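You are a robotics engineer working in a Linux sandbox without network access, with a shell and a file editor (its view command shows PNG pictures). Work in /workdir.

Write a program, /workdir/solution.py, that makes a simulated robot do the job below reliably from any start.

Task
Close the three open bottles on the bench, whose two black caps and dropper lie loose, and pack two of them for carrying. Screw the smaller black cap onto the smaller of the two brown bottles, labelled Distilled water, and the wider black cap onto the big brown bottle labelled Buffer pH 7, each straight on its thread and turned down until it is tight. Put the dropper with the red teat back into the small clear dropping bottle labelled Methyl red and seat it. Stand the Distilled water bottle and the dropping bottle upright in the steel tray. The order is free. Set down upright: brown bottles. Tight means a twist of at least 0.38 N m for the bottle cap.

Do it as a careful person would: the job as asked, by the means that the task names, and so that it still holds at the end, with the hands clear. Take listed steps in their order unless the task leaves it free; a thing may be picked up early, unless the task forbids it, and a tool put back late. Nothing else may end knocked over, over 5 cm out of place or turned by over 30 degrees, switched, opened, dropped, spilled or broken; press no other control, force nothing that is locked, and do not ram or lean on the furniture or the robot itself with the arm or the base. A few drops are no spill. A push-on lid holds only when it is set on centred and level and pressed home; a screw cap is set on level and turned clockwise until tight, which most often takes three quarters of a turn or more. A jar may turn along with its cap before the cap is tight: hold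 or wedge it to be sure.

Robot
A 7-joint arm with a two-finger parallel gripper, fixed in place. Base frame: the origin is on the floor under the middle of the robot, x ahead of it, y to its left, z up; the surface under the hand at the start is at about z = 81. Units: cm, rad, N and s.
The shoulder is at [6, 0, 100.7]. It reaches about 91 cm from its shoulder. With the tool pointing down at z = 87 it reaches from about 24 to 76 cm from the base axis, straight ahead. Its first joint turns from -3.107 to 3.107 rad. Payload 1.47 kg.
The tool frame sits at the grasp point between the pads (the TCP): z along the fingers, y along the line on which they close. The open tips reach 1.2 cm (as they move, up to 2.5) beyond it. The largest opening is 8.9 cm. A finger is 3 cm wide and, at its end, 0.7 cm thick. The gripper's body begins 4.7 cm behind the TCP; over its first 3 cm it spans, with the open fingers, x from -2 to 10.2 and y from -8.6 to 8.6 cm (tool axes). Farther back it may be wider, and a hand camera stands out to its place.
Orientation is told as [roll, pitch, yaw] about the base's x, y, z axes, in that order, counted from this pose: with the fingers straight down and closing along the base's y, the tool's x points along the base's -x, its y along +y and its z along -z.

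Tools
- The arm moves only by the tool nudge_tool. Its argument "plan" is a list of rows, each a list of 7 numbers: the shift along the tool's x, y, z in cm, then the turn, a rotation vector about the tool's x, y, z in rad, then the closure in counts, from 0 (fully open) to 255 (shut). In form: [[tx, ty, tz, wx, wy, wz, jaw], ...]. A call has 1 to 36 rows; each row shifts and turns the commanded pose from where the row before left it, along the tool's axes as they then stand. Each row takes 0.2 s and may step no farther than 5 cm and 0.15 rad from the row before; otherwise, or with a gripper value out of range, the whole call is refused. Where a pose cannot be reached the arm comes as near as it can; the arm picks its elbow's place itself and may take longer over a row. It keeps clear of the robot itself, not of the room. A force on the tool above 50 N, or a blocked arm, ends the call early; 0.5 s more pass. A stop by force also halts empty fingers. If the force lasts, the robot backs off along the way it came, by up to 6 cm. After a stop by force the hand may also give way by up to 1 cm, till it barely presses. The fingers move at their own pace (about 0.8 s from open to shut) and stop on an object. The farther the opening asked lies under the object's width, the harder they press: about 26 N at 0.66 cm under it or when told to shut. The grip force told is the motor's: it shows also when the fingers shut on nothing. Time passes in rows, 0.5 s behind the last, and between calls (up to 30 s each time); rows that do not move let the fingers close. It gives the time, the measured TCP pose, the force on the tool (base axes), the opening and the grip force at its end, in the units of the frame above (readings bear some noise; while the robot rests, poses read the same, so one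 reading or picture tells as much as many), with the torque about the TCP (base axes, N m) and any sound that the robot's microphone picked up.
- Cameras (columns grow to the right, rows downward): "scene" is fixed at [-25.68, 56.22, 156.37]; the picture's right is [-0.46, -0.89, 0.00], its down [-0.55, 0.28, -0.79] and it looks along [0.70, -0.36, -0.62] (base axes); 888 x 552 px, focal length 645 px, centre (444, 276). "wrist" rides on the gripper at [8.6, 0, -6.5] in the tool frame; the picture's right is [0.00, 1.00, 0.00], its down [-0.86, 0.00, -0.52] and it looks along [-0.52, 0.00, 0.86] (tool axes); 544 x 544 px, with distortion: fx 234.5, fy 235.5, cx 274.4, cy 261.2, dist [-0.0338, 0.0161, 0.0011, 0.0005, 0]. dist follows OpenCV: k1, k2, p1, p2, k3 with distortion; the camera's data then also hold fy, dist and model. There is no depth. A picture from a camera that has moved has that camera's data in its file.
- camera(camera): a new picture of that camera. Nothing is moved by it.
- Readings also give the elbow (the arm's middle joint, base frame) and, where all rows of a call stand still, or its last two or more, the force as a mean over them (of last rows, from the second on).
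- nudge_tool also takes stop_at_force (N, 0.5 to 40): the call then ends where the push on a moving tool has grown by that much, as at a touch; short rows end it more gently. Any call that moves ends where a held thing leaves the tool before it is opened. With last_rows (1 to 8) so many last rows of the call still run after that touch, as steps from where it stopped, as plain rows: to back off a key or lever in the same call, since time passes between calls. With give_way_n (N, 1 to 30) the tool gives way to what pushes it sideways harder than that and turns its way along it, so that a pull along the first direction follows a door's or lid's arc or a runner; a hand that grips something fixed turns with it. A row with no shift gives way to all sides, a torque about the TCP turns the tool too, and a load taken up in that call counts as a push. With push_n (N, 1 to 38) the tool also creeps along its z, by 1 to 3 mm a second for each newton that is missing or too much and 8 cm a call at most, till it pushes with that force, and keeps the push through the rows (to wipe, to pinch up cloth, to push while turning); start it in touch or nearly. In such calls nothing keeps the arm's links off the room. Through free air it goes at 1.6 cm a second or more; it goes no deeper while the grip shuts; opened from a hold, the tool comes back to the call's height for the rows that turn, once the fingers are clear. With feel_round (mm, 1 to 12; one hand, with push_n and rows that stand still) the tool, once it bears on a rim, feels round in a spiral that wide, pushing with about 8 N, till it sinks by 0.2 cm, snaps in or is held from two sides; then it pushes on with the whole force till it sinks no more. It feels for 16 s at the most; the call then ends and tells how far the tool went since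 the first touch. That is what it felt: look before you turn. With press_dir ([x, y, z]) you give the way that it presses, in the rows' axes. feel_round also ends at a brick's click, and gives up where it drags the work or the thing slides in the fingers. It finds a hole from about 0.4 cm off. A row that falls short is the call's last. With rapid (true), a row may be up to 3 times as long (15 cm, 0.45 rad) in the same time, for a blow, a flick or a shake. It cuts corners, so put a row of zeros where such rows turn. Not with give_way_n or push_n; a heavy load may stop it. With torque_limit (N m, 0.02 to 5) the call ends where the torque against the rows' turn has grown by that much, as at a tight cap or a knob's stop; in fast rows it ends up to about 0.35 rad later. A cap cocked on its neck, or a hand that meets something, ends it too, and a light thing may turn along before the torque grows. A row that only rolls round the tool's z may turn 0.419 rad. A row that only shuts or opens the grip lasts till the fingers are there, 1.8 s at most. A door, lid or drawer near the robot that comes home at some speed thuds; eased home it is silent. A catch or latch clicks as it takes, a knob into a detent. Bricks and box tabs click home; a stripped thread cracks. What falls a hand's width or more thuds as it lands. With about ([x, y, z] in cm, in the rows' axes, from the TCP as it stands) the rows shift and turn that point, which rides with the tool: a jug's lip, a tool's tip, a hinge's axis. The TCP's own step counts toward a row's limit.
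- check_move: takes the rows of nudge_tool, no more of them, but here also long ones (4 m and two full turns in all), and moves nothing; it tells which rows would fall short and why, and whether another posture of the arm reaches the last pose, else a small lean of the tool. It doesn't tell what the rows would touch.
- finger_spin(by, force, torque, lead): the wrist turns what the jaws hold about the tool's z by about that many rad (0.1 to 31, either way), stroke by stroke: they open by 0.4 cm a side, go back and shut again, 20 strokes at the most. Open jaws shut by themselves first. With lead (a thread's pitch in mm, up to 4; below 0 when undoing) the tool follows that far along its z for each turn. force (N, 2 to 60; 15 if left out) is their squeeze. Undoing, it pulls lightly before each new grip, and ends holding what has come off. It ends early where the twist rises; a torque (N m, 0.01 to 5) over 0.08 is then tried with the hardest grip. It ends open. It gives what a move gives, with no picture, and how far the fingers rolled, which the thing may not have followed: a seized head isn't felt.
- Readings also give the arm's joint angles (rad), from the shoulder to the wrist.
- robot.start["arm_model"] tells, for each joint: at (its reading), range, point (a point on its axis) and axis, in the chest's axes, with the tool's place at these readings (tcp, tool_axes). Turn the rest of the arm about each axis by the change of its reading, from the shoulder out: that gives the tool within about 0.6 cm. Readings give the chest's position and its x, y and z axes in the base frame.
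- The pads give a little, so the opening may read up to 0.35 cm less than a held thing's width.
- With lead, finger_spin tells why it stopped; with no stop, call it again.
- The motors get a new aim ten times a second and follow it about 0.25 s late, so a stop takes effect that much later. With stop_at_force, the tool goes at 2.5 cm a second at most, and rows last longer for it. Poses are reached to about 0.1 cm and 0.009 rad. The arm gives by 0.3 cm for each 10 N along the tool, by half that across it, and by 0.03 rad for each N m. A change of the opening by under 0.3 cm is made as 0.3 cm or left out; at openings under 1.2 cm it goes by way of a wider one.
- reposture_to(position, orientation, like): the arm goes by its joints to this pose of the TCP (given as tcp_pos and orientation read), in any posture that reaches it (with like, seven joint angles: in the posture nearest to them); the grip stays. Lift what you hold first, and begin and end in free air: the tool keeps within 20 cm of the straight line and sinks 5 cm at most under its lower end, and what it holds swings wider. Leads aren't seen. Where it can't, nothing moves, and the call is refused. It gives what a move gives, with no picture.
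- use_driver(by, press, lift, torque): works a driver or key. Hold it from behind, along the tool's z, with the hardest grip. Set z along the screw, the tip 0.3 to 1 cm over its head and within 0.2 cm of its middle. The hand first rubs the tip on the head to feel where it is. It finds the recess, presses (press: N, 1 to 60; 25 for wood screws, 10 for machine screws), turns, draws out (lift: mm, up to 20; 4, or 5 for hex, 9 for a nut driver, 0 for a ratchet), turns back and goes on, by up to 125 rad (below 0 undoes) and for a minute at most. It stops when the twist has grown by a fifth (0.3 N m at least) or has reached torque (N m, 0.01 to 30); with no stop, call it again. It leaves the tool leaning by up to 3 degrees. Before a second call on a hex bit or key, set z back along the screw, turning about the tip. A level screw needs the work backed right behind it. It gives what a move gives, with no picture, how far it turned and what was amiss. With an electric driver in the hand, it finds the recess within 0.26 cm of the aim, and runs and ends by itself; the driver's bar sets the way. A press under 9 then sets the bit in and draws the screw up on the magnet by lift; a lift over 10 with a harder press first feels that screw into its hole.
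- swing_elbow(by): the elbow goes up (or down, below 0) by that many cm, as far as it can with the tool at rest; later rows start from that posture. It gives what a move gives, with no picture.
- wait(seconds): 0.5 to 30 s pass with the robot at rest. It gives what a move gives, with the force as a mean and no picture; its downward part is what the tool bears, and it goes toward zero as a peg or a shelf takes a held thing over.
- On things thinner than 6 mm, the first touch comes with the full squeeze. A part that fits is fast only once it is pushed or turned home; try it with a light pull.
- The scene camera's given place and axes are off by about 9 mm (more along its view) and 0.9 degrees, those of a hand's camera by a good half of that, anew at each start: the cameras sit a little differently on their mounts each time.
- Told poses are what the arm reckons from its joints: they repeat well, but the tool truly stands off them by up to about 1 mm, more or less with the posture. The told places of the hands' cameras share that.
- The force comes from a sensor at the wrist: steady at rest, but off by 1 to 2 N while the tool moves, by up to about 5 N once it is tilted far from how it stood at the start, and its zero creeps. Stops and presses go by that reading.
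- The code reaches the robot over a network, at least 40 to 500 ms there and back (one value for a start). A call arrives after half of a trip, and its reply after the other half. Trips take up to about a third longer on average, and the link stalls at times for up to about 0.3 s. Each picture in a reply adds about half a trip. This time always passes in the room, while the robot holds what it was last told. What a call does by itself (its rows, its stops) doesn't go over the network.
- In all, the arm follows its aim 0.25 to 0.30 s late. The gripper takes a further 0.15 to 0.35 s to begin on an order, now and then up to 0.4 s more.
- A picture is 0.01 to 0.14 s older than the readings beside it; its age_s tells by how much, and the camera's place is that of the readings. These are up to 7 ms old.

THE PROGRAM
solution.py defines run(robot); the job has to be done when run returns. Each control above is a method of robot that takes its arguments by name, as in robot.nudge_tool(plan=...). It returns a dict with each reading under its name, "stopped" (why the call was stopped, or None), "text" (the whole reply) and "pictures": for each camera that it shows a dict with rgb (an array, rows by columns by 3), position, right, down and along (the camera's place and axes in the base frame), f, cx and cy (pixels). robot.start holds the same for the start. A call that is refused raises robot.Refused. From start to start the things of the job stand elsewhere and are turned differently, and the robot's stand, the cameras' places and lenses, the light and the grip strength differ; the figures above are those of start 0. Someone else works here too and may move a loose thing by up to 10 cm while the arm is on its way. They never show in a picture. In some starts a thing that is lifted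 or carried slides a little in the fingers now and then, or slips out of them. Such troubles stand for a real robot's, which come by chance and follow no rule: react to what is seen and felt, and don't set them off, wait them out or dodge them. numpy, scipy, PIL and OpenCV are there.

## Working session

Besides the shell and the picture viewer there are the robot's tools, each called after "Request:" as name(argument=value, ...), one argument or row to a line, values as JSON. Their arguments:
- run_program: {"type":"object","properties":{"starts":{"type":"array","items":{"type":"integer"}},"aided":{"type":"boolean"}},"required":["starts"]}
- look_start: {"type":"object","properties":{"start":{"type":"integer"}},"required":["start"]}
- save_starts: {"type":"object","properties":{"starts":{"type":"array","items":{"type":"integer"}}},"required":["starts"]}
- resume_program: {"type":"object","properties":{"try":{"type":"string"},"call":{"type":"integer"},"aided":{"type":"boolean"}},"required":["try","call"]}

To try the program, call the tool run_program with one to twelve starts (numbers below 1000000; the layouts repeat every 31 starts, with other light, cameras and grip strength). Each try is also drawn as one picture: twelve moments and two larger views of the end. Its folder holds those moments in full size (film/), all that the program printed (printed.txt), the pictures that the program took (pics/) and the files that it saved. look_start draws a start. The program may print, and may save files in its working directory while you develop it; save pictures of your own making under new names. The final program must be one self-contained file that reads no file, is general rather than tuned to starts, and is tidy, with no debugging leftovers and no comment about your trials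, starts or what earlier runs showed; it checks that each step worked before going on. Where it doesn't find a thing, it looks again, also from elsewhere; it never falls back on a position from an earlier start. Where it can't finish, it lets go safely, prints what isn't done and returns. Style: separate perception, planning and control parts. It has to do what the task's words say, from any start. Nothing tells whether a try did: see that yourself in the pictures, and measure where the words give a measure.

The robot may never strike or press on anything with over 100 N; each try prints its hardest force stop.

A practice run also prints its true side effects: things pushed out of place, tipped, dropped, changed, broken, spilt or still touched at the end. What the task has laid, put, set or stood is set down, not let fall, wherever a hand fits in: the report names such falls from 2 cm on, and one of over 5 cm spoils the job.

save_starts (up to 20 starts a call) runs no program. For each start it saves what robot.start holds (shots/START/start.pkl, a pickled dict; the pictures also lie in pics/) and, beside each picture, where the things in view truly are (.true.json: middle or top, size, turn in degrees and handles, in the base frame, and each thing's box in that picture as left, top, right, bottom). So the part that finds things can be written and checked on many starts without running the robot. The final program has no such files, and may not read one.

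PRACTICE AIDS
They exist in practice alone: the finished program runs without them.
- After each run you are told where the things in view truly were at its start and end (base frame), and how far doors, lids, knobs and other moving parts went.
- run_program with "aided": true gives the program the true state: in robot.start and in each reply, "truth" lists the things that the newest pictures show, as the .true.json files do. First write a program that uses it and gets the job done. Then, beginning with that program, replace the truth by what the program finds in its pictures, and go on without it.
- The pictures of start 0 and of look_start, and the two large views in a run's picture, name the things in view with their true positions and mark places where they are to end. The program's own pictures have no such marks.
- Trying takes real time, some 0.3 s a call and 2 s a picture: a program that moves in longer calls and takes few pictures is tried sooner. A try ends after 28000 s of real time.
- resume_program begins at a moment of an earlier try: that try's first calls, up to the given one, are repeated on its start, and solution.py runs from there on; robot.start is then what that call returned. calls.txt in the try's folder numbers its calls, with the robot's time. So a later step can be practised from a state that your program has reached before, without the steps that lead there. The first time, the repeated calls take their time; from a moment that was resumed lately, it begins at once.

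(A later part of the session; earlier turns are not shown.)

```bash
cd /workdir; cat src/c2_find.py src/c3_scene.py
```

```text
@dataclass(frozen=True)
class Shape:
    """A round, upright thing; heights count from its foot."""
    rings: tuple            # (radius, height) of its outline
    posts: tuple            # (radius, top) of cylinders that hold it
    grip_width: float       # width where it is gripped
    grip_floor: float       # the fingers stay above this

    @property
    def height(self):
        return self.posts[-1][1]

    @property
    def girth(self):
        return self.posts[0][0]


WATER, BUFFER, VIAL = "Distilled water bottle", "Buffer bottle", "dropping bottle"
SMALL_CAP, WIDE_CAP, DROPPER, TRAY = "small cap", "wide cap", "dropper", "tray"
LID_OF = {WATER: SMALL_CAP, BUFFER: WIDE_CAP, VIAL: DROPPER}
SHAPES = {
    BUFFER: Shape(((5.0, 1.0), (5.0, 15.0), (4.87, 16.3), (4.54, 17.4), (3.9, 18.4), (2.9, 19.2)),
                  ((5.0, 17.5), (4.3, 19.2), (2.9, 20.0), (2.2, 22.7)), 3.35, 20.55),
    WATER: Shape(((3.95, 1.0), (3.95, 12.3), (3.83, 13.3), (3.48, 14.4), (2.78, 15.3)),
                 ((4.0, 14.4), (3.4, 15.5), (2.5, 16.3), (1.8, 19.2)), 2.45, 17.0),
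    VIAL: Shape(((2.66, 0.3), (2.66, 4.9), (2.46, 5.7), (1.96, 6.35), (1.38, 8.35)),
                ((2.55, 5.7), (2.1, 6.4), (1.35, 8.4)), 2.5, 7.05),
    SMALL_CAP: Shape(((1.7, 0.0), (1.7, 2.7)), ((1.75, 2.7),), 3.38, 0.4),
    WIDE_CAP: Shape(((2.13, 0.0), (2.13, 2.7)), ((2.2, 2.7),), 4.2, 0.4),
}
LID_RISE = {WATER: 0.35, BUFFER: 0.35, VIAL: 3.95}      # how much taller a bottle is once closed
TRAY_HALF, TRAY_RIM, TRAY_FLOOR = np.array([11.6, 8.6]), 4.2, 0.35
DROPPER_HALF, DROPPER_AXIS = 5.55, 1.1                  # half its length; height of its axis as it lies


def outline(view, rings, foot):
    """Points on the outline of a round thing as the view sees it, with their pixels and outward normals."""
    around = unit(np.linspace(0, 2 * np.pi, 72, endpoint=False)).T
    points = np.concatenate([at_height(r * around, z) for r, z in rings]) + foot
    seen = (points - view.place) @ view.axes.T
    if seen[:, 2].min() < 2.0:
        return np.zeros((0, 3)), np.zeros((0, 2)), np.zeros((0, 2))
    flat = seen[:, :2] / seen[:, 2:]
    hull = cv2.convexHull(flat.astype(np.float32), clockwise=False, returnPoints=False).ravel()
    hull = np.r_[hull, hull[0]]
    along = np.r_[0, np.cumsum(np.linalg.norm(np.diff(flat[hull], axis=0), axis=1))] * view.focal[0]
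    marks = np.linspace(0, along[-1], int(np.clip(along[-1] / 2.5, 16, 200)), endpoint=False)
    weighted = np.c_[points[hull], np.ones(len(hull))] / seen[hull, 2:]
    spread = np.stack([np.interp(marks, along, column) for column in weighted.T], axis=1)
    points = spread[:, :3] / spread[:, 3:]
    pixels = view.pixels(points)
    tangents = np.roll(pixels, -1, axis=0) - np.roll(pixels, 1, axis=0)
    normals = tangents[:, ::-1] * [1, -1] / (np.linalg.norm(tangents, axis=1, keepdims=True) + 1e-9)
    return points, pixels, normals


def edge_profiles(view, pixels, normals, span):
    """How much an edge along the outline stands out from what lies beyond it, every half pixel across it."""
    offsets = np.arange(-span, span + 0.25, 0.5)
    slope = view.read(view.slope, pixels[:, None] + normals[:, None] * offsets[:, None])
    across = np.linalg.norm(slope[..., :3] * normals[:, None, :1] + slope[..., 3:] * normals[:, None, 1:], axis=2)
    edges = across ** 2 / (np.sum(slope ** 2, axis=2) + 0.06 ** 2) * np.sqrt(across / (across + 0.25))
    return edges - cv2.blur(edges, (13, 1), anchor=(1, 0))


def slide_outline(views, shape, foot, reach, step):
    """Slide a shape over a level square round `foot`; gives the best foot and its score."""
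    shifts = floor_grid((-reach, -reach, reach + step / 2, reach + step / 2), step).reshape(-1, 2)
    total, count = np.zeros(len(shifts)), 0
    for view in views:
        points, pixels, normals = outline(view, shape.rings, foot)
        seen = view.sees(pixels)
        if seen.sum() < 6:
            continue
        points, pixels, normals = points[seen], pixels[seen], normals[seen]
        gain = np.stack([np.sum((view.pixels(points + 0.1 * e) - pixels) * normals, axis=1) / 0.1
                         for e in np.eye(3)[:2]], axis=1)
        span = 6.0 + np.ceil(np.abs(gain).sum(axis=1).max() * (reach + step))
        columns = (2 * (gain @ shifts.T + span)).astype(np.float32)
        rows = np.repeat(np.arange(len(pixels), dtype=np.float32)[:, None], len(shifts), axis=1)
        total += cv2.remap(edge_profiles(view, pixels, normals, span), columns, rows, cv2.INTER_LINEAR).sum(axis=0)
        count += len(pixels)
    best = int(np.argmax(total))
    return foot + np.r_[shifts[best], 0.0], float(total[best] / (count + 15))


def fit_round(views, shape, foot, reach):
    while reach > 0.3:
        foot, _ = slide_outline(views, shape, foot, reach, reach / 20)
        reach /= 4
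    return slide_outline(views, shape, foot, 0.3, 0.02)


def redness(view):
    r, g, b = np.moveaxis(view.colour, 2, 0)
    return np.clip((r - np.maximum(g, b) - 0.3) / 0.3, 0, 1) * np.clip((r - 4.1) / 0.3, 0, 1)


def brownness(view):
    r, _, b = np.moveaxis(blur(view.colour, 1.5), 2, 0)
    return np.clip((r - b - 0.06) / 0.15, 0, 1) * np.clip((4.3 - r) / 0.3, 0, 1)


def brightness(view):
    return np.clip((view.grey - 4.2) / 0.6, 0, 1)


def ridges(view):
    return np.clip((view.grey - blur(view.grey, 8.0)) / 0.35, -0.3, 1)


def level_map(views, images, z, grid, prior=0.3):
    """Mean of one image per view over the views that see each grid point at the level z."""
    points, total, count = at_height(grid, z), 0.0, prior
    for view, image in zip(views, images):
        pixels = view.pixels(points)
        seen = view.sees(pixels)
        total, count = total + view.read(image, pixels) * seen, count + seen
    return (total / count).astype(np.float32)


def peaks(score, grid, count, apart):
    """The highest places of a map that lie some way apart."""
    score, found = score.copy(), []
    for _ in range(count):
        place = grid[np.unravel_index(np.argmax(score), score.shape)]
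        score[np.linalg.norm(grid - place, axis=2) < apart] = -np.inf
        found.append(place)
    return found


def square(centre, half):
    return centre[0] - half, centre[1] - half, centre[0] + half, centre[1] + half


def tinted_places(views, tint, levels, size, count):
    """Places over which the views agree on a tint."""
    grid, images = floor_grid(WORK_AREA, 0.5), [tint(view) for view in views]
    votes = np.mean([level_map(views, images, z, grid, prior=1.0) for z in levels], axis=0)
    return peaks(blur(votes, size), grid, count, 3.0 * size)


def ringed_places(views, r, z, count):
    """Places where the views agree on a ring of edges at the level z."""
    step = 0.15
    grid, total, seen = floor_grid(WORK_AREA, step), 0.0, 1.0
    offsets = floor_grid((-20, -20, 21, 21), 1.0) @ [step, 1j * step]
    band = np.exp(-((np.abs(offsets) - r) / 0.15) ** 2)
    ring = band * np.exp(2j * np.angle(offsets)) / band.sum()
    for view in views:
        pixels = view.pixels(at_height(grid, z))
        grey, shown = view.read(view.grey, pixels), view.sees(pixels)
        slope = cv2.Sobel(grey, -1, 1, 0, scale=0.125) + 1j * cv2.Sobel(grey, -1, 0, 1, scale=0.125)
        total, seen = total + shown * slope ** 2 / (np.abs(slope) ** 2 + 0.02 ** 2), seen + shown
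    edges = total / seen
    return peaks(cv2.filter2D(edges.real, -1, ring.real) + cv2.filter2D(edges.imag, -1, ring.imag), grid, count, 2.0)


def match_flat(maps, grid, pattern, half, angles):
    """Best place, angle and score of a flat pattern(along, across) that gives one weight image per map."""
    step = grid[0, 1, 0] - grid[0, 0, 0]
    count = int(half / step)
    offsets, best = floor_grid((-count, -count, count + 1, count + 1), 1.0) * step, (None, 0.0, -np.inf)
    for angle in angles:
        weights = pattern(offsets @ unit(angle), offsets @ unit(angle + np.pi / 2))
        score = sum(cv2.filter2D(image, -1, weight, borderType=cv2.BORDER_CONSTANT)
                    for image, weight in zip(maps, weights))
        where = np.unravel_index(np.argmax(score), score.shape)
        if score[where] > best[2]:
            best = grid[where], float(angle), float(score[where])
    return best


def contrast(inside, outside):
    return inside / inside.sum() - outside / outside.sum()


def tray_pattern(along, across):
    corner = np.stack([np.abs(along), np.abs(across)], axis=-1) - (TRAY_HALF - 2.7)
    out = np.linalg.norm(np.maximum(corner, 0), axis=-1) + np.minimum(corner.max(axis=-1), 0) - 2.7
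    return [contrast(np.exp(-((out + 0.4) / 0.35) ** 2), np.exp(-((out - 0.5) / 0.35) ** 2))]


def dropper_pattern(along, across):
    def band(first, last, width):
        return np.clip((np.minimum(along - first, last - along) + 0.1) / 0.2, 0, 1) * np.exp(-(across / width) ** 4)
    teat, glass = band(-5.5, -2.65, 0.7), band(-2.3, -0.45, 0.65) + band(-0.45, 5.4, 0.3)
    return [0.5 * contrast(teat, np.maximum(band(-6.3, -1.8, 1.5) - teat, 0)),
            0.5 * contrast(glass, np.maximum(band(-0.4, 6.2, 1.0) - glass, 0))]


def fit_tray(views, bench):
    """Middle, direction of the long side and score."""
    images = [brightness(view) for view in views]
    grid = floor_grid(WORK_AREA, 0.4)
    middle, angle, _ = match_flat([level_map(views, images, bench + TRAY_RIM, grid)], grid, tray_pattern, 15.0,
                                  np.arange(0, np.pi, 0.06))
    grid = floor_grid(square(middle, 17.0), 0.12)
    return match_flat([level_map(views, images, bench + TRAY_RIM, grid, 0.01)], grid, tray_pattern, 15.0,
                      angle + np.arange(-0.08, 0.081, 0.01))


def fit_dropper(views, z, near):
    """Middle, direction of the tip and score of the dropper lying at the level z near a place."""
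    images = [[tint(view) for view in views] for tint in (redness, ridges)]
    angles, half = np.arange(-np.pi, np.pi, 0.06), 11.0
    for step in (0.15, 0.05):
        grid = floor_grid(square(near, half), step)
        maps = [level_map(views, layer, z, grid, 0.01) for layer in images]
        near, angle, score = match_flat(maps, grid, dropper_pattern, 6.5, angles)
        angles, half = angle + np.arange(-0.06, 0.061, 0.01), 7.0
    return near, angle, score


def fit_held_dropper(views, load):
    """The dropper's balls in the tool frame, swung round its teat to where views with different backgrounds
    show its tip; None if the tip is not seen."""
    view, grey, pivot = views[0], blur(np.min([view.grey for view in views], axis=0), 0.6), load[1, :3]
    swings, sides = np.arange(-0.25, 0.32, 0.005), np.arange(-0.85, 0.86, 0.05)
    tips = pivot + Rotation.from_rotvec(np.outer(swings, [0, 1, 0])).apply(load[-1, :3] - pivot)
    points = view.tcp + (tips[:, None] + np.outer(sides, [0, 1, 0])) @ view.tool.T
    shades = view.read(grey, view.pixels(points))
    stem = np.clip(shades[:, 9:-9] - np.maximum(shades[:, :-18], shades[:, 18:]), 0.0, 0.4)
    ends = np.correlate(stem.max(axis=1), np.r_[-np.ones(10), np.ones(10)] / 10, "same")[10:-10]
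    end = 10 + int(np.argmax(ends))
    side = sides[9 + np.argmax(stem[end:end + 10].sum(axis=0))]
    LOG('held dropper', swings[end], side, ends.max())
    if ends.max() < 0.12:
        return None
    swung = pivot + Rotation.from_rotvec([0, swings[end], 0]).apply(load[:, :3] - pivot)
    swung[:, 1] += np.linspace(0.0, side, len(load))
    return np.c_[swung, load[:, 3]]

@dataclass
class Place:
    foot: np.ndarray            # middle of the underside
    heading: float = 0.0        # dropper: toward its tip; tray: along its long side


class Scene:
    """Where the things stand, as found in the pictures."""

    SURE = {WATER: 0.14, BUFFER: 0.14, VIAL: 0.14, SMALL_CAP: 0.12, WIDE_CAP: 0.12, DROPPER: 0.55, TRAY: 0.45}

    def __init__(self):
        self.bench, self.mount = BENCH_GUESS, np.zeros(7)
        self.places, self.closed = {}, set()
        self.cells = floor_grid(WORK_AREA, 1.0)
        self.top = self.bare = np.zeros(self.cells.shape[:2], bool)
        self.clutter = np.zeros((0, 4))

    def foot(self, name):
        if name not in self.places:
            raise Trouble(f"the {name} was not found")
        return self.places[name].foot

    def loose_lids(self):
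        return {lid for bottle, lid in LID_OF.items() if bottle not in self.closed}

    def height(self, name):
        return SHAPES[name].height + (LID_RISE[name] if name in self.closed else 0.0)

    def grip_width(self, name):
        capped = name in self.closed and name != VIAL
        return SHAPES[LID_OF[name] if capped else name].grip_width

    def tray_axes(self):
        return rot_z(self.places[TRAY].heading)[:2, :2]

    def in_tray(self, point, inset=2.0):
        if TRAY not in self.places:
            return False
        return bool(np.all(np.abs((point[:2] - self.foot(TRAY)[:2]) @ self.tray_axes()) < TRAY_HALF - inset))

    def from_edge(self, points):
        """How far points [x, y] lie inside the bench top's outline."""
        inside = cv2.distanceTransform(self.top.astype(np.uint8), cv2.DIST_L2, 5)
        return View.read(inside, points - self.cells[0, 0])

    def standing_at(self, point):
        return np.r_[point[:2], self.bench + (TRAY_FLOOR if self.in_tray(point) else 0.0)]

    def posts_of(self, name):
        """Upright cylinders [x, y, r, top] that hold a thing."""
        foot, heading = self.places[name].foot, self.places[name].heading
        if name == TRAY:
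            side = np.linspace(-1, 1, 19)
            rim = [(a, b) for a in side for b in (-1, 1)] + [(a, b) for a in (-1, 1) for b in side[1:-1]]
            return [[*(foot[:2] + self.tray_axes() @ ((TRAY_HALF - 0.7) * point)), 0.8, self.bench + TRAY_RIM]
                    for point in rim]
        if name == DROPPER:
            return [[*(foot[:2] + s * unit(heading)), 1.0, foot[2] + 2.2] for s in np.linspace(-4.8, 4.8, 7)]
        posts = [[*foot[:2], r, foot[2] + top] for r, top in SHAPES[name].posts]
        if name in self.closed:
            posts.append([*foot[:2], 1.1 if name == VIAL else posts[-1][2], foot[2] + self.height(name)])
        return posts

    def posts(self, without=(), headroom=0.0):
        """Everything that stands on the bench; the things of the job count as taller by `headroom`."""
        posts = [post for name in self.places if name not in without for post in self.posts_of(name)]
        return np.vstack([np.reshape(posts, (-1, 4)) + [0.0, 0.0, 0.0, headroom], self.clutter])

    def best_round(self, views, names, places, reach):
        """Give each of these look-alike things the place where its outline fits best."""
        fits = [(*fit_round(views, SHAPES[name], self.standing_at(place), reach), name)
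                for place in places for name in names]
        taken = []
        for foot, score, name in sorted(fits, key=lambda fit: -fit[1]):
            apart = all(np.linalg.norm(foot - other) > 1.5 * SHAPES[name].girth for other in taken)
            if name not in self.places and score > self.SURE[name] and apart:
                self.places[name] = Place(self.standing_at(foot))
                taken.append(foot)
                LOG('found', name, foot.round(2), score)

    def survey(self, views, loose):
        """Find the tray, the bottles, the lids that lie loose and whatever else stands about."""
        self.places, bench = {}, self.bench
        middle, heading, score = fit_tray(views, bench)
        LOG('found tray', middle.round(2), round(heading, 2), round(score, 2))
        if score > self.SURE[TRAY]:
            self.places[TRAY] = Place(np.r_[middle, bench], heading)
        self.best_round(views, (BUFFER, WATER), tinted_places(views, brownness, bench + np.r_[11, 14, 17], 2.0, 7), 4.0)
        self.best_round(views, (VIAL,), tinted_places(views, redness, bench + np.r_[1.5, 3.0], 1.0, 5), 2.0)
        caps = [cap for cap in (SMALL_CAP, WIDE_CAP) if cap in loose]
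        rings = [place for cap in caps for place in ringed_places(views, SHAPES[cap].rings[0][0], bench + 2.85, 5)]
        self.best_round(views, caps, [place for place in rings if self.is_open_ground(place)], 0.8)
        reds = tinted_places(views, redness, [bench + DROPPER_AXIS], 0.7, 8) if DROPPER in loose else []
        for place in filter(self.is_open_ground, reds):
            middle, heading, score = fit_dropper(views, bench + DROPPER_AXIS, place)
            LOG('found dropper', middle.round(2), round(heading, 2), round(score, 2))
            if score > self.SURE[DROPPER]:
                self.places[DROPPER] = Place(self.standing_at(middle), heading)
                break
        self.map_bench(views)

    def is_open_ground(self, point):
        return all(np.linalg.norm(point - self.foot(name)[:2]) > SHAPES[name].girth + 1.0
                   for name in LID_OF if name in self.places)

    def measure(self, name, views):
        """A thing's place near where it was last seen; None if it is gone."""
        old = self.places[name]
        if name == DROPPER:
            middle, heading, score = fit_dropper(views, old.foot[2] + DROPPER_AXIS, old.foot[:2])
        else:
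            (middle, score), heading = fit_round(views, SHAPES[name], old.foot, 1.0), 0.0
        LOG('measure', name, len(views), middle[:2], middle[:2] - old.foot[:2], score)
        return Place(np.r_[middle[:2], old.foot[2]], heading) if score > 0.8 * self.SURE[name] else None

    def still_there(self, name, views):
        new = self.measure(name, views)
        return new is not None and np.linalg.norm(new.foot - self.foot(name)) < 0.8

    def vial_below(self, view):
        """Whether the dropping bottle's red liquid shows between the fingers, where it should."""
        ring = self.foot(VIAL) + at_height(1.5 * unit(np.linspace(0, 2 * np.pi, 24)).T, 2.5)
        LOG('vial below', view.read(redness(view), view.pixels(ring)).mean())
        return view.read(redness(view), view.pixels(ring)).mean() > 0.5

    def hidden_by_known(self, view):
        """1 where a picture shows one of the things that were found, or the hand."""
        hidden = (view.free < 1).astype(np.uint8)
        around = unit(np.linspace(0, 2 * np.pi, 16, endpoint=False)).T
        for name in self.places:
            corners = np.concatenate([at_height(np.add((x, y), (r + 0.5) * around), z)
                                      for x, y, r, top in self.posts_of(name) for z in (self.bench, top)])
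            cv2.fillConvexPoly(hidden, cv2.convexHull(view.pixels(corners).astype(np.int32)), 1)
        return hidden

    def map_bench(self, views):
        """Which cells of the bench are bare, and how tall the things on the others may be."""
        levels = np.arange(0.0, 14.0, 1.0)
        plain, odd = np.zeros((2, len(levels), *self.bare.shape))
        for view in views:
            bright = cv2.morphologyEx((view.grey > 4.45).astype(np.uint8), cv2.MORPH_CLOSE, np.ones((9, 9), np.uint8))
            known = 1 - self.hidden_by_known(view)
            kinds = np.dstack([known * (1 - bright), known * bright]).astype(np.float32)
            votes = view.read(kinds, view.pixels(np.stack([at_height(self.cells, self.bench + z) for z in levels])))
            plain, odd = plain + votes[..., 0], odd + votes[..., 1]
        sure = (plain[0] > 1.5) & (plain[0] > 4 * odd[0]) & (np.linalg.norm(self.cells - SHOULDER, axis=2) > 28)
        sure = cv2.morphologyEx(sure.astype(np.uint8), cv2.MORPH_OPEN, np.ones((5, 5), np.uint8))
        for name in self.places.keys() & SHAPES.keys():
            sure[np.linalg.norm(self.cells - self.foot(name)[:2], axis=2) < SHAPES[name].girth + 1.0] = 1
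        top = np.zeros_like(sure)
        if sure.any():
            cv2.fillConvexPoly(top, cv2.convexHull(cv2.findNonZero(sure)), 1)
        self.top = cv2.erode(top, np.ones((3, 3), np.uint8)) > 0
        solid = np.cumprod((odd > 1.5) & (odd > 3 * plain), axis=0).sum(axis=0) * self.top
        self.bare = self.top & (solid == 0)
        count, blobs = cv2.connectedComponents((solid > 0).astype(np.uint8))
        for blob in range(1, count):                     # a flat mark keeps to its outline in all views
            near, far = (cv2.dilate((blobs == blob).astype(np.uint8), np.ones((k, k), np.uint8)) for k in (3, 7))
            spill = odd[0][far > near].sum() / (odd[0] + plain[0] + 1e-6)[far > near].sum()
            solid[blobs == blob] = np.minimum(solid[blobs == blob], 2.0 + 200.0 * spill)
        cells = self.cells[solid > 0]
        self.clutter = np.c_[cells, np.full(len(cells), 0.8), self.bench + solid[solid > 0] + 1.0]
```

```bash
cd /workdir; cat src/d_plan.py
```

```text
# ======================================================================================
# Planning
# ======================================================================================

NO_LOAD = np.zeros((0, 4))
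CAP_HANG = 2.85                 # a gripped cap's lower edge lies this far beyond the TCP
CAP_DEPTH = 2.13                # how far a cap goes over the neck before its thread bears
STROKE = 0.75 * np.pi           # a screwing stroke turns the hand from -STROKE to STROKE
DROPPER_LEAN = 0.15             # lean of the fingers as they take the lying dropper
DROPPER_GRIP = 2.6              # the fingers' edge lies this far from the dropper's middle
DROPPER_SEAT = 1.25             # height of the seated dropper's tip over the bottle's foot
CARRY_CLEARANCE = 1.3           # a carried bottle's foot keeps this far over the ground
SLIDE_ROOM = 1.6                # and this much more over the tray's rim, in case it slides in the fingers
HOME = np.array([33.0, 27.0, 123.0, 0.8, 0.2, 0.0])      # high over everything


def line(start, goal, step=4.0, polar=False):
    """Poses from `start` (left out) to `goal`; with `polar`, on an arc round the robot."""
    turn = np.hypot(goal[4] - start[4], abs(goal[3] - start[3]) + abs(goal[5] - start[5]))
    length = np.linalg.norm(goal[:3] - start[:3]) * (1.2 if polar else 1.0)
    count = int(max(1, np.ceil(length / step), np.ceil(turn / 0.12)))
    poses = []
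    for t in np.arange(1, count + 1) / count:
        pose = start + (goal - start) * t
        if polar:
            r = radius(start) + (radius(goal) - radius(start)) * t
            pose[:2] = SHOULDER + r * unit(azimuth(start) + (azimuth(goal) - azimuth(start)) * t)
        poses.append(pose)
    return poses


def polyline(corners, step=4.0):
    return [pose for a, b in zip(corners, corners[1:]) for pose in line(a, b, step)]


def gap_to_posts(balls, posts):
    """Least distance between balls [x, y, z, r] and upright cylinders [x, y, r, top]."""
    if len(posts) == 0 or len(balls) == 0:
        return np.inf
    beside = np.linalg.norm(balls[:, None, :2] - posts[None, :, :2], axis=2) - posts[:, 2]
    above = balls[:, None, 2] - posts[:, 3]
    return float(np.min(np.hypot(np.maximum(beside, 0), np.maximum(above, 0)) - balls[:, None, 3]))


def roomiest(options, enough, least=0.3):
    """Of (plan, room) pairs, the first plan with room enough, else the one with most; None if all are too tight."""
    best = None
    for plan, room in options:
        if room >= enough:
            return plan
        if room > least:
            best, least = plan, room
    return best


def survey_poses(shift=0.0):
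    """Poses from which the wrist camera overlooks the bench."""
    stations = ((1.5, 42, 116, 0.45, 0.0), (1.0, 42, 116, 0.45, 0.0), (0.5, 42, 116, 0.45, 0.0),
                (0.0, 42, 116, 0.45, 0.0), (0.55, 45, 114, 0.0, 1.5), (0.8, 38, 114, 0.0, 2.8),
                (1.05, 45, 114, 0.0, -1.5))
    return [np.array([*(SHOULDER + (r + 25 * abs(shift)) * unit(angle + shift)), z, angle + shift, lean, spin])
            for angle, r, z, lean, spin in stations]


def likeliest_offset(misses):
    """Where the neck most likely is, given the level offsets at which the cap has met the rim."""
    offsets = floor_grid((-0.6, -0.6, 0.61, 0.61), 0.02)
    chance = (1 + np.sum(offsets ** 2, axis=2) / 0.3 ** 2) ** -4.0
    for miss in misses:
        chance *= 1 - 0.9 * np.exp(-(np.linalg.norm(offsets - miss, axis=2) / 0.07) ** 4)
    return np.r_[peaks(blur(chance, 2.0), offsets, 1, 0.0)[0], 0.0]


def dropper_load():
    """The gripped dropper as balls in the tool frame, from its teat to its tip."""
    sin, cos = np.sin(DROPPER_LEAN), np.cos(DROPPER_LEAN)
    along, up = np.array([-cos, 0.0, sin]), np.array([-sin, 0.0, -cos])
    middle = [-1.5, 0.0, 2.5] + DROPPER_GRIP * along + (DROPPER_AXIS - 0.15 - 3.0 * sin) * up
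    return np.c_[middle + np.outer(np.linspace(-DROPPER_HALF, DROPPER_HALF, 15), along), np.linspace(1.1, 0.2, 15)]


@dataclass
class Grasp:
    name: str
    pose: np.ndarray
    opening: float              # of the fingers as they come down
    rise: float                 # this far over the pose, the fingers are clear of the thing
    width: float                # what the fingers should close to
    load: np.ndarray            # the held thing as balls in the tool frame

    @property
    def hover(self):
        return shifted(self.pose, self.rise * UP)


class Paths:
    """Checks reach and clearance, and finds ways through free air."""

    def __init__(self, chain, scene):
        self.chain, self.scene = chain, scene

    def gap(self, pose, joints, hand, posts):
        """Clearance of arm and hand; the finger tips alone may come close to the bench."""
        placed = np.c_[hand[:, :3] @ frame(pose).T + pose[:3], hand[:, 3]]
        balls = np.vstack([placed, self.chain.balls(joints)])
        bulky = balls[balls[:, 3] > 1.6]
        return min(gap_to_posts(balls, posts), float(np.min(bulky[:, 2] - bulky[:, 3])) - self.scene.bench)

    def room(self, poses, hand, posts, joints=None, least=0.0):
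        """Least clearance along the poses, from these joint angles on; -1 if under `least` or out of reach."""
        spare, room = (0.16 if joints is None else 0.0), np.inf
        for pose in poses:
            joints = self.chain.solve(pose, joints)
            if joints is None or not self.chain.can_bend(joints, spare):
                return -1.0
            room = min(room, self.gap(pose, joints, hand, posts))
            if room < least:
                return -1.0
        return room

    def raised(self, pose, height, may_lean):
        """The pose lifted to a height, drawn in from the wall, and leaning as far as its reach asks."""
        pose = np.r_[pose[:4], min(pose[4], TRAVEL_LEAN), pose[5]]
        if pose[2] >= height:
            return pose
        pose = np.r_[SHOULDER + min(radius(pose), 66.0) * unit(azimuth(pose)), height, pose[3:]]
        for _ in range(12):
            joints = self.chain.solve(pose)
            if joints is not None and joints[3] > 0.6:
                break
            if may_lean and pose[4] + 0.1 < TRAVEL_LEAN:
                pose[4] += 0.1
            else:
                pose[:2] -= 2.0 * unit(azimuth(pose))
        return pose

    def ways(self, start, goal, rises):
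        """Ways from one pose to another: short ones may go straight, others go over the top of things."""
        swings_round = max(start[4], goal[4]) > TRAVEL_LEAN and abs(goal[3] - start[3]) > 0.3
        if np.linalg.norm(goal[:2] - start[:2]) < 15.0 and not swings_round:
            yield line(start, goal)
        for rise, may_lean in itertools.product(rises, (True, False)):
            first, second = (self.raised(p, self.scene.bench + rise, may_lean) for p in (start, goal))
            yield line(start, first) + line(first, second, polar=True) + line(second, goal)
        yield line(start, goal, polar=True)

    def route(self, start, joints, goal, hand, low=False):
        """Poses from here to the goal, with as much room as there is to be had."""
        posts, rises = self.scene.posts(), (20, 24, 28, 32, 37, 16, 43) if low else (32, 28, 37, 22, 16, 43)
        end = self.chain.solve(goal)
        if end is not None:
            tightest = min(self.gap(start, joints, hand, posts), self.gap(goal, end, hand, posts))
            for margin in (4.0, 2.0, 0.7):
                least = min(margin, tightest - 0.2)
                for poses in self.ways(start, goal, rises):
                    if self.room(poses, hand, posts, joints, least) > -1.0:
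                        return poses
        raise Trouble("no clear way for the arm")


class Planner(Paths):
    """Chooses the poses for each step; a plan is None where there is no reach or room for it."""

    def close_ups(self, name, hand):
        """Poses that show a thing closely from different sides."""
        scene, poses = self.scene, []
        top, posts = scene.foot(name) + UP * (scene.height(name) if name in SHAPES else 3.0), scene.posts()
        for spin, leans in ((1.4, (0.0, 0.2, 0.4, 0.6)), (0.0, (0.55, 0.75)), (-1.6, (0.0, 0.2, 0.4, 0.6))):
            options = (pose_with(top, [1.5, 0.0, back], azimuth(top), lean, spin)
                       for back in (9.0, 14.0, 19.0, 25.0) for lean in leans)
            poses.append(roomiest(((pose, self.room([pose], hand, posts)) for pose in options), 3.0, 1.5))
        return [pose for pose in poses if pose is not None]

    def round_grasp(self, name, heading, lean, spin):
        """A grip on the neck or cap of an upright thing."""
        shape, width = SHAPES[name], self.scene.grip_width(name)
        height = shape.grip_floor + np.cos(lean) + 1.5 * np.sin(lean)
        pose = pose_with(self.scene.foot(name) + height * UP, [0, 0, tip_reach(width) - 1.0], heading, lean, spin)
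        load = np.array([[0.0, 0.0, CAP_HANG - 1.5, shape.girth]]) if name not in LID_OF else NO_LOAD
        return Grasp(name, pose, width + 2.0, self.scene.height(name) - shape.grip_floor + 1.5, width, load)

    def room_to_take(self, name, grasp):
        return self.room([grasp.pose] + line(grasp.pose, grasp.hover), hand_balls(grasp.opening),
                         self.scene.posts(without=[name]))

    def cap_grasps(self, cap):
        """Two grips from straight above and square to each other: the first only centres the cap."""
        def options():
            for spin in np.r_[-0.8:0.8:0.2, 0.8:1.2:0.2, -2.6:-0.8:0.2]:
                pair = [self.round_grasp(cap, azimuth(self.scene.foot(cap)), 0.0, spin + turn) for turn in (np.pi / 2, 0)]
                yield pair, min(self.room_to_take(cap, grasp) for grasp in pair)
        return roomiest(options(), 1.5)

    def screw_pose(self, bottle):
        """The pose in which the gripped cap meets the bottle's rim, at the start of a stroke."""
        rim = self.scene.foot(bottle) + UP * (SHAPES[bottle].height + CAP_HANG)
        pose = np.r_[rim, azimuth(rim), 0.0, -STROKE]
        low = shifted(pose, -3.0 * UP)
        sweep = polyline([shifted(pose, 2.0 * UP), low, spun(low, STROKE)])
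        room = self.room(sweep, hand_balls(6.0), self.scene.posts(without=[bottle]))
        return pose if room > 0.7 and self.chain.solve(pose)[3] > 0.6 else None

    def screw_grasp(self, bottle, rim):
        """A grip on a cap that already sits on its bottle."""
        width = self.scene.grip_width(bottle)
        return Grasp(bottle, shifted(rim, -CAP_DEPTH * UP), width + 2.0, 4.0, width, NO_LOAD)

    def dropper_grasp(self):
        """A grip on the teat, with the fingers leaning toward the dropper's tip."""
        middle, load = self.scene.foot(DROPPER) + DROPPER_AXIS * UP, dropper_load()
        toward_tip = self.scene.places[DROPPER].heading
        outward = azimuth(middle[:2] - DROPPER_GRIP * unit(toward_tip))
        turn = wrap(toward_tip - outward)
        pose = pose_with(middle, load[len(load) // 2, :3], outward + turn, DROPPER_LEAN, np.copysign(np.pi, turn))
        grasps = [Grasp(DROPPER, pose, opening, 6.0, 1.44, load) for opening in (3.8, 3.0)]
        return roomiest(((grasp, self.room_to_take(DROPPER, grasp)) for grasp in grasps), 1.2)

    def inward(self, pose, hand):
        """The pose moved level, as far from the bench's edge as it takes for a dropped thing to stay on it."""
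        shifts, posts = at_height(floor_grid((-16, -16, 17, 17), 2.0).reshape(-1, 2), 0.0), self.scene.posts()
        gains = np.minimum(self.scene.from_edge(pose[:2] + shifts[:, :2]), 16.0) - 0.3 * np.linalg.norm(shifts, axis=1)
        for shift in shifts[np.argsort(-gains)]:
            goal = shifted(pose, shift)
            way = line(pose, goal, 2.0) + line(goal, shifted(goal, 14.0 * UP))
            if not shift.any() or self.room(way, hand, posts, least=1.2) > 0:
                return goal

    def lead_in(self, grasp, hand):
        """The pose from which a lid is put back; a dropper comes in on a slope, so that its tip trails."""
        if grasp.name != DROPPER:
            return grasp.hover
        poses = [shifted(grasp.pose, np.r_[ahead * unit(grasp.pose[3]), 11.0]) for ahead in (9.0, 6.0, 3.0)]
        ways = ((pose, self.room(line(grasp.hover, pose), hand, self.scene.posts())) for pose in poses)
        slope = roomiest(ways, 1.0)
        return shifted(grasp.pose, 11.0 * UP) if slope is None else slope

    def insertion(self, load):
        """The pose in which the held dropper stands upright and seated in its bottle."""
        seat, axis = self.scene.foot(VIAL) + DROPPER_SEAT * UP, load[-1, :3] - load[0, :3]
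        posts, lean = self.scene.posts(without=[VIAL, DROPPER]), np.arctan2(-axis[0], axis[2])

        def options():
            for turn, side in itertools.product((1.0, 0.8, 1.2, 1.4, 1.7, 2.0), (1, -1)):     # the wrist stays bent
                pose = pose_with(seat, load[-1, :3], azimuth(seat) + side * turn, lean, 0.0)
                yield pose, self.room([pose] + line(pose, shifted(pose, 10.0 * UP)), hand_balls(4.0), posts)
        return roomiest(options(), 3.0, 0.8)

    def beside(self, pose, hand):
        """Poses to the sides of a pose, which give what is in the hand other backgrounds."""
        posts = self.scene.posts()
        poses = [shifted(pose, frame(pose)[:, 1] * side + rise * UP) for rise in (0.0, 8.0) for side in (6.0, -6.0)]
        return [pose for pose in poses if self.room([pose], hand, posts) > 1.5][:2]

    def tracks(self, name, goal):
        """Ways for a carried thing's foot that keep low over what is in between, the best first."""
        scene, start, girth = self.scene, self.scene.foot(name), SHAPES[name].girth
        posts, found = scene.posts(without=[name], headroom=SLIDE_ROOM), []
        middle, span = (start + goal)[:2] / 2, np.linalg.norm(goal - start)
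        for via in middle + floor_grid((-24, -24, 25, 25), 4.0).reshape(-1, 2) * min(1.0, span / 24):
            legs = [np.linspace(a, b, int(np.linalg.norm(b - a) / 1.5) + 2) for a, b in ((start[:2], via), (via, goal[:2]))]
            points = np.vstack([legs[0], legs[1][1:]])
            along = np.r_[0.0, np.cumsum(np.linalg.norm(np.diff(points, axis=0), axis=1))]
            gaps = np.linalg.norm(points[:, None] - posts[:, :2], axis=2) - posts[:, 2] - girth
            margin = np.minimum(1.8, 0.6 + 0.5 * np.minimum(along, along[-1] - along))
            ground = np.where(gaps < margin[:, None], posts[:, 3], max(start[2], goal[2])).max(axis=1)
            heights = np.max(ground - np.maximum(np.abs(along - along[:, None]) - 1.0, 0.0), axis=1) + CARRY_CLEARANCE
            if np.all(scene.from_edge(points) > 0.5):
                found.append((along[-1] + 1.5 * np.sum(heights - scene.bench) / 3, at_height(points, heights)))
        return [track for _, track in sorted(found, key=lambda pair: pair[0])]

    def carry(self, name, goal):
        """A grasp, and the poses that take the thing upright and low to over `goal`, the last with its foot there."""
        foot, posts = self.scene.foot(name), self.scene.posts(without=[name])
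        turns = (0.0, 0.4, -0.4, 0.8, -0.8, 1.3, -1.3, 1.9, -1.9, 2.6, -2.6)

        def best_turn(lean, place, enough):
            def options():
                for turn in turns:
                    grasp = self.round_grasp(name, azimuth(place) + turn, lean, 0.0)
                    grasp.pose[:3] += place - foot
                    room = self.room_to_take(name, grasp)
                    yield (turn, room), room
            return roomiest(options(), enough)

        def options():
            tracks = self.tracks(name, goal)
            for lean in (0.0, 0.2, 0.4, 0.6):
                first, last = best_turn(lean, foot, 2.0), best_turn(lean, goal, 2.0)
                if first is None or last is None:
                    continue
                grasp = self.round_grasp(name, azimuth(foot) + first[0], lean, 0.0)
                in_tool = (foot - grasp.pose[:3]) @ frame(grasp.pose)
                for track in tracks[:24:3]:
                    places = np.vstack([foot, track, goal])
                    shares = np.r_[0.0, np.linspace(0, 1, len(track)), 1.0]
                    poses = [pose_with(place, in_tool, azimuth(place) + first[0] + (last[0] - first[0]) * share, lean, 0.0)
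                             for place, share in zip(places, shares)]
                    room = min(first[1], last[1], self.room(poses, hand_balls(grasp.width), posts))
                    yield (grasp, poses[1:]), room
                    if room >= min(first[1], last[1]):
                        break
        return roomiest(options(), 2.0)

    def tray_spot(self, name):
        """Where a bottle is to stand: at the tray's end that the other bottle leaves free."""
        scene = self.scene
        middle, axes = scene.foot(TRAY)[:2], scene.tray_axes()
        end = -np.sign((scene.foot(WATER if name == VIAL else VIAL)[:2] - middle) @ axes[:, 0])
        near_side = np.sign((SHOULDER - middle) @ axes[:, 1])
        u, v = (4.3, 0.0) if name == WATER else (5.4, 1.8)
        return scene.standing_at(middle + axes @ [u * end, v * near_side])

    def spare_spots(self, name):
        """Bare places on the bench that a thing fits on, nearest first."""
        scene, girth = self.scene, SHAPES[name].girth
        clear = cv2.distanceTransform(scene.bare.astype(np.uint8), cv2.DIST_L2, 5) > girth + 2.0
        spots, posts = scene.cells[::2, ::2][clear[::2, ::2]], scene.posts(without=[name])
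        gaps = np.min(np.linalg.norm(spots[:, None] - posts[:, :2], axis=2) - posts[:, 2], axis=1)
        spots = [scene.standing_at(spot) for spot in spots[gaps > girth + 2.5] if not scene.in_tray(spot, 0.0)]
        return sorted(spots, key=lambda spot: np.linalg.norm(spot - scene.foot(name)))
```

```bash
cd /workdir; cat src/e_arm.py
```

```text
# ======================================================================================
# Control
# ======================================================================================

STILL = [0.0] * 6
GIVE = 0.03                     # cm by which the arm gives for each newton along the tool


class Arm:
    """Moves the hand through poses and keeps track of where it has been told to be."""

    def __init__(self, robot):
        self.robot, self.reply = robot, robot.start
        self.jaw, self.pose = 0, None
        self.aim_at_reading()

    tcp = property(lambda self: read_tool(self.reply)[0])
    joints = property(lambda self: np.array(self.reply["joint angles"], float))
    force = property(lambda self: np.array(self.reply["wrist_force"], float))
    moment = property(lambda self: np.array(self.reply["moment"], float))
    opening = property(lambda self: float(self.reply["width"]))

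    def aim_at_reading(self, share=1.0):
        """Draw the reckoned commanded pose toward the measured one."""
        tcp, axes = read_tool(self.reply)
        if share < 1.0 and np.linalg.norm(tcp - self.aim) < 0.2:
            tcp = self.aim + share * (tcp - self.aim)
            axes = self.aim_axes @ Rotation.from_rotvec(share * rotvec(self.aim_axes.T @ axes)).as_matrix()
        self.aim, self.aim_axes = tcp, axes

    def take_stock(self, poses):
        """Carry on from where the hand is, with the angles of the nearest of the poses."""
        self.aim_at_reading()
        nearest = min(poses, key=lambda pose: np.linalg.norm(pose[:3] - self.aim)
                      + 20 * np.linalg.norm(rotvec(frame(pose).T @ self.aim_axes)))
        self.pose = np.r_[self.aim, nearest[3:]]
        self.pose[5] += rotvec(frame(self.pose).T @ self.aim_axes)[2]

    def call(self, control, **arguments):
        try:
            self.reply = control(**arguments)
        except self.robot.Refused as refusal:
            self.aim_at_reading()
            raise Trouble(f"the robot refused a move: {refusal}") from refusal

    def send(self, rows, **options):
        """Run rows as they are; gives the reason if the arm stopped on the way, else None."""
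        self.call(self.robot.nudge_tool, plan=[[*map(float, row), self.jaw] for row in rows], **options)
        if 'heard' in self.reply['text'] or (self.reply['stopped'] and 'as much' not in self.reply['stopped'] and 'torque grew' not in self.reply['stopped']): print('TEXT', self.reply['t'], self.reply['stopped'], [l for l in self.reply['text'].split('\n') if 'heard' in l], self.reply['width'], self.tcp)  # LOG
        return self.reply["stopped"] or ("out of reach" if "out of reach" in self.reply["text"] else None)

    def straighten(self):
        """Take out a tilt that the hand has picked up in giving way."""
        tilt = rotvec(self.aim_axes.T @ frame(self.pose))
        count = int(np.linalg.norm(tilt) / 0.025)
        if count:
            self.send([[0, 0, 0, *tilt / min(count, 36)]] * min(count, 36))
            self.aim_axes = frame(self.pose)

    def follow(self, poses, **options):
        """Go through the poses; gives the reason if the arm stopped on the way, else None."""
        self.straighten()
        for first in range(0, len(poses), 36):
            batch, rows = poses[first:first + 36], []
            for pose in batch:
                axes = frame(pose)
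                rows.append([*(self.aim_axes.T @ (pose[:3] - self.aim)), *rotvec(self.aim_axes.T @ axes)])
                self.aim, self.aim_axes = pose[:3], axes
            stop = self.send(rows, **options)
            if stop:
                self.take_stock([self.pose] + batch)
                return stop
            self.pose = batch[-1].copy()
            self.aim_at_reading(0.4)
        return None

    def move(self, goal, step=4.0, **options):
        return self.follow(line(self.pose, goal, step), **options)

    def rise(self, height, step=1.0, **options):
        return self.move(shifted(self.pose, height * UP), step, **options)

    def turn(self, angle, **options):
        """Spin the hand where it stands."""
        count = int(np.ceil(abs(angle) / 0.14))
        stop = self.send([[0, 0, 0, 0, 0, angle / count]] * count, **options)
        self.take_stock([spun(self.pose, self.pose[5] + share * angle) for share in np.linspace(0, 1, count + 1)])
        return stop

    def reposture(self, pose, joints):
        orientation = Rotation.from_matrix(frame(pose) @ READ_ZERO).as_euler("xyz")
        self.call(self.robot.reposture_to, position=pose[:3].tolist(), orientation=orientation.tolist(),
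                  like=joints.tolist())
        self.take_stock([pose])

    def raise_elbow(self):
        self.call(self.robot.swing_elbow, by=20.0)
        self.take_stock([self.pose])

    def set_opening(self, opening):
        self.jaw = int(np.clip(round(255 * (1 - opening / MAX_OPENING)), 0, 255))
        self.send([STILL])
        return self.opening

    def shut(self):
        return self.set_opening(0.0)

    def rest(self):
        """Stand still for a moment; gives the force."""
        self.call(self.robot.wait, seconds=0.5)
        return self.force

    def picture(self):
        return {**self.reply, **self.robot.camera(camera="wrist")}


class Hand:
    """The moves in which the hand touches things."""

    TWIST = {WATER: 0.41, BUFFER: 0.50}         # what the wrist has to read for a cap to be tight

    def __init__(self, arm):
        self.arm = arm
        self.grasp = None                       # how the thing in the fingers was taken
        self.unloaded = np.zeros(3)             # the force reading with empty fingers

    def load(self):
        return NO_LOAD if self.grasp is None else self.grasp.load

    def balls(self):
        return np.vstack([hand_balls(self.arm.opening), self.load()])

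    def holds(self):
        return self.grasp is not None and self.arm.opening > 0.6 * self.grasp.width

    def check_hold(self):
        if not self.holds():
            raise Trouble("the thing has slipped out of the fingers")

    def take(self, grasp):
        """Come down round a thing and shut the fingers on it."""
        arm = self.arm
        if arm.move(grasp.pose, step=0.5, stop_at_force=4.0):
            if arm.tcp[2] > grasp.pose[2] + 0.35:
                raise Trouble("the fingers met something on their way down")
            arm.rise(0.15)
        self.unloaded, self.grasp = arm.rest(), grasp
        if abs(arm.shut() - grasp.width) > 0.35:
            self.let_go()
            raise Trouble("the fingers did not close on the thing")
        LOG('took', arm.opening, arm.reply['finger_force'])

    def let_go(self, play=None):
        """Take the push off the arm and open the fingers."""
        arm, grasp = self.arm, self.grasp
        push = (arm.force - self.unloaded)[2]
        if push > 3.0:
            arm.send([[*(arm.aim_axes.T @ UP * GIVE * push), 0, 0, 0]])
        arm.set_opening(grasp.opening if play is None else grasp.width + play)
        arm.take_stock([arm.pose])
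        self.grasp = None

    def set_down(self, pose, weight):
        """Lower the held thing until the ground takes it, let go and rise clear of it."""
        arm, rise = self.arm, self.grasp.rise
        touched = arm.move(shifted(pose, -1.0 * UP), step=0.15, stop_at_force=weight + 2.5)
        LOG('set down', touched, arm.tcp - pose[:3], arm.force)
        if self.holds() and (not touched or arm.tcp[2] > pose[2] + 2.6):
            raise Trouble("the thing did not come to stand where it should")
        self.let_go()
        arm.rise(rise)

    def put_back(self):
        """Lay the held lid down where it was taken, let go and rise clear of it."""
        arm, grasp = self.arm, self.grasp
        if not arm.move(shifted(grasp.pose, 1.0 * UP), step=0.5, stop_at_force=12.0):
            arm.move(shifted(grasp.pose, -1.0 * UP), step=0.15, stop_at_force=2.5)
        LOG('put back', arm.tcp - grasp.pose[:3], arm.force)
        self.let_go()
        arm.rise(grasp.rise)

    def carry(self, poses):
        """Lift the held thing, take it along the poses and set it down in the last."""
        arm, ahead, extra = self.arm, poses[1:-1], 0.0
        arm.move(poses[0], step=0.3)
        weight = (self.unloaded - arm.rest())[2]
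        LOG('weight', weight)
        while ahead:
            self.check_hold()
            path = polyline([arm.pose] + [shifted(pose, extra * UP) for pose in ahead], 1.0)
            stop = arm.follow(path, stop_at_force=4.0)
            if not stop:
                break
            LOG('carry stop', stop, arm.tcp, arm.force)
            self.check_hold()
            extra += 0.8
            if extra > 3.5:
                raise Trouble("the carried thing keeps meeting something")
            arm.rise(0.8)
            ahead = ahead[int(np.argmin([np.linalg.norm(pose[:2] - arm.tcp[:2]) for pose in ahead])):]
        self.set_down(poses[-1], max(weight, 0.0))

    def set_cap_on(self, rim):
        """Feel for the neck with light touches, and lower the held cap onto its thread."""
        arm, misses = self.arm, []
        for count in range(50):
            over = shifted(rim, likeliest_offset(misses))
            arm.move(shifted(over, 0.7 * UP), step=1.0)
            self.check_hold()
            stop = arm.move(shifted(over, -1.0 * UP), step=0.1, stop_at_force=1.5)
            LOG('peck', count, (arm.tcp - rim[:3]).round(2))
            if not stop:
                break
            misses.append(arm.tcp[:2] - rim[:2])
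            arm.rise(0.5)
        else:
            raise Trouble("the cap did not go over the neck")
        stop = arm.move(shifted(over, -(CAP_DEPTH + 0.8) * UP), step=0.1, stop_at_force=4.0)
        self.check_hold()
        LOG('thread', (arm.tcp - rim[:3]).round(2), stop)
        if not stop or abs(rim[2] - CAP_DEPTH - arm.tcp[2]) > 0.7:
            raise Trouble("the cap did not come to rest on the thread")

    def regrip(self, pose):
        """Let go of the cap on its bottle and grip it anew."""
        grasp = self.grasp
        self.let_go(play=1.4)
        self.arm.move(pose, step=1.0)
        self.unloaded, self.grasp = self.arm.force, grasp
        if abs(self.arm.shut() - grasp.width) > 0.35:
            raise Trouble("the cap is not on its bottle")
        return self.arm.opening

    def run_down(self, pose):
        """Turn the cap lightly until it gets stiff; gives the angle turned."""
        arm, turned = self.arm, 0.0
        for _ in range(4):
            spin = arm.pose[5]
            arm.send([STILL] * 3, push_n=8.0)
            stop = arm.turn(STROKE - spin, push_n=8.0, torque_limit=0.12)
            turned += arm.pose[5] - spin
            LOG('stroke', round(turned, 2), stop, arm.tcp.round(2), arm.opening)
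            if stop:
                return turned
            self.regrip(spun(pose, -STROKE))
        raise Trouble("the cap turns without getting tight")

    def grip_flats(self, pose):
        """Grip the many-sided cap where it is narrowest."""
        spins = -0.8 + np.arange(6) * np.pi / 36
        widths = np.array([self.regrip(spun(pose, spin)) for spin in spins])
        narrowest = np.angle(-np.sum(widths * np.exp(12j * spins))) / 12
        self.regrip(spun(pose, narrowest - np.pi / 6))
        LOG('flats', widths, self.arm.opening)

    def press(self, push, unloaded_moment):
        """Press the bottle straight onto the bench, so that it does not turn along."""
        arm = self.arm
        arm.send([STILL] * 6, push_n=push)
        for _ in range(3):
            sideways = [arm.aim_axes.T @ (0.02 * reading * [1, 1, 0])
                        for reading in (arm.force - self.unloaded, arm.moment - unloaded_moment)]
            arm.send([np.concatenate(sideways), STILL, STILL], push_n=push)
        arm.take_stock([arm.pose])

    def tighten(self, pose, twist):
        """Turn the cap in small steps under a firm push; gives whether the wrist read the twist."""
        arm = self.arm
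        self.grip_flats(pose)
        zero = arm.moment
        push = min(30.0, 0.92 * arm.reply["finger_force"])
        self.press(push, zero)
        height, twists = arm.tcp[2], [0.0]
        while len(twists) < 24 and arm.tcp[2] > height - 0.5 and np.sum(np.array(twists) >= twist) < 3:
            arm.turn(0.045, push_n=push)
            twists.append(arm.moment[2] - zero[2])
        LOG('tighten', push, zero[2], np.round(twists, 2), round(height - arm.tcp[2], 2), arm.opening)
        return np.sum(np.array(twists) >= twist) >= 2

    def seat_dropper(self, seat):
        """Lead the held dropper into the mouth and press it home; gives whether it snapped in."""
        arm = self.arm
        stop = arm.move(shifted(seat, 2.2 * UP), step=0.2, stop_at_force=2.0)
        LOG('into mouth', stop, (arm.tcp - seat[:3]).round(2))
        if stop:
            return False
        stop = arm.move(shifted(seat, -1.3 * UP), step=0.1, stop_at_force=12.0)
        LOG('seated', stop, (arm.tcp - seat[:3]).round(2), 'snap' in arm.reply['text'])
        return "snap" in arm.reply["text"]
```

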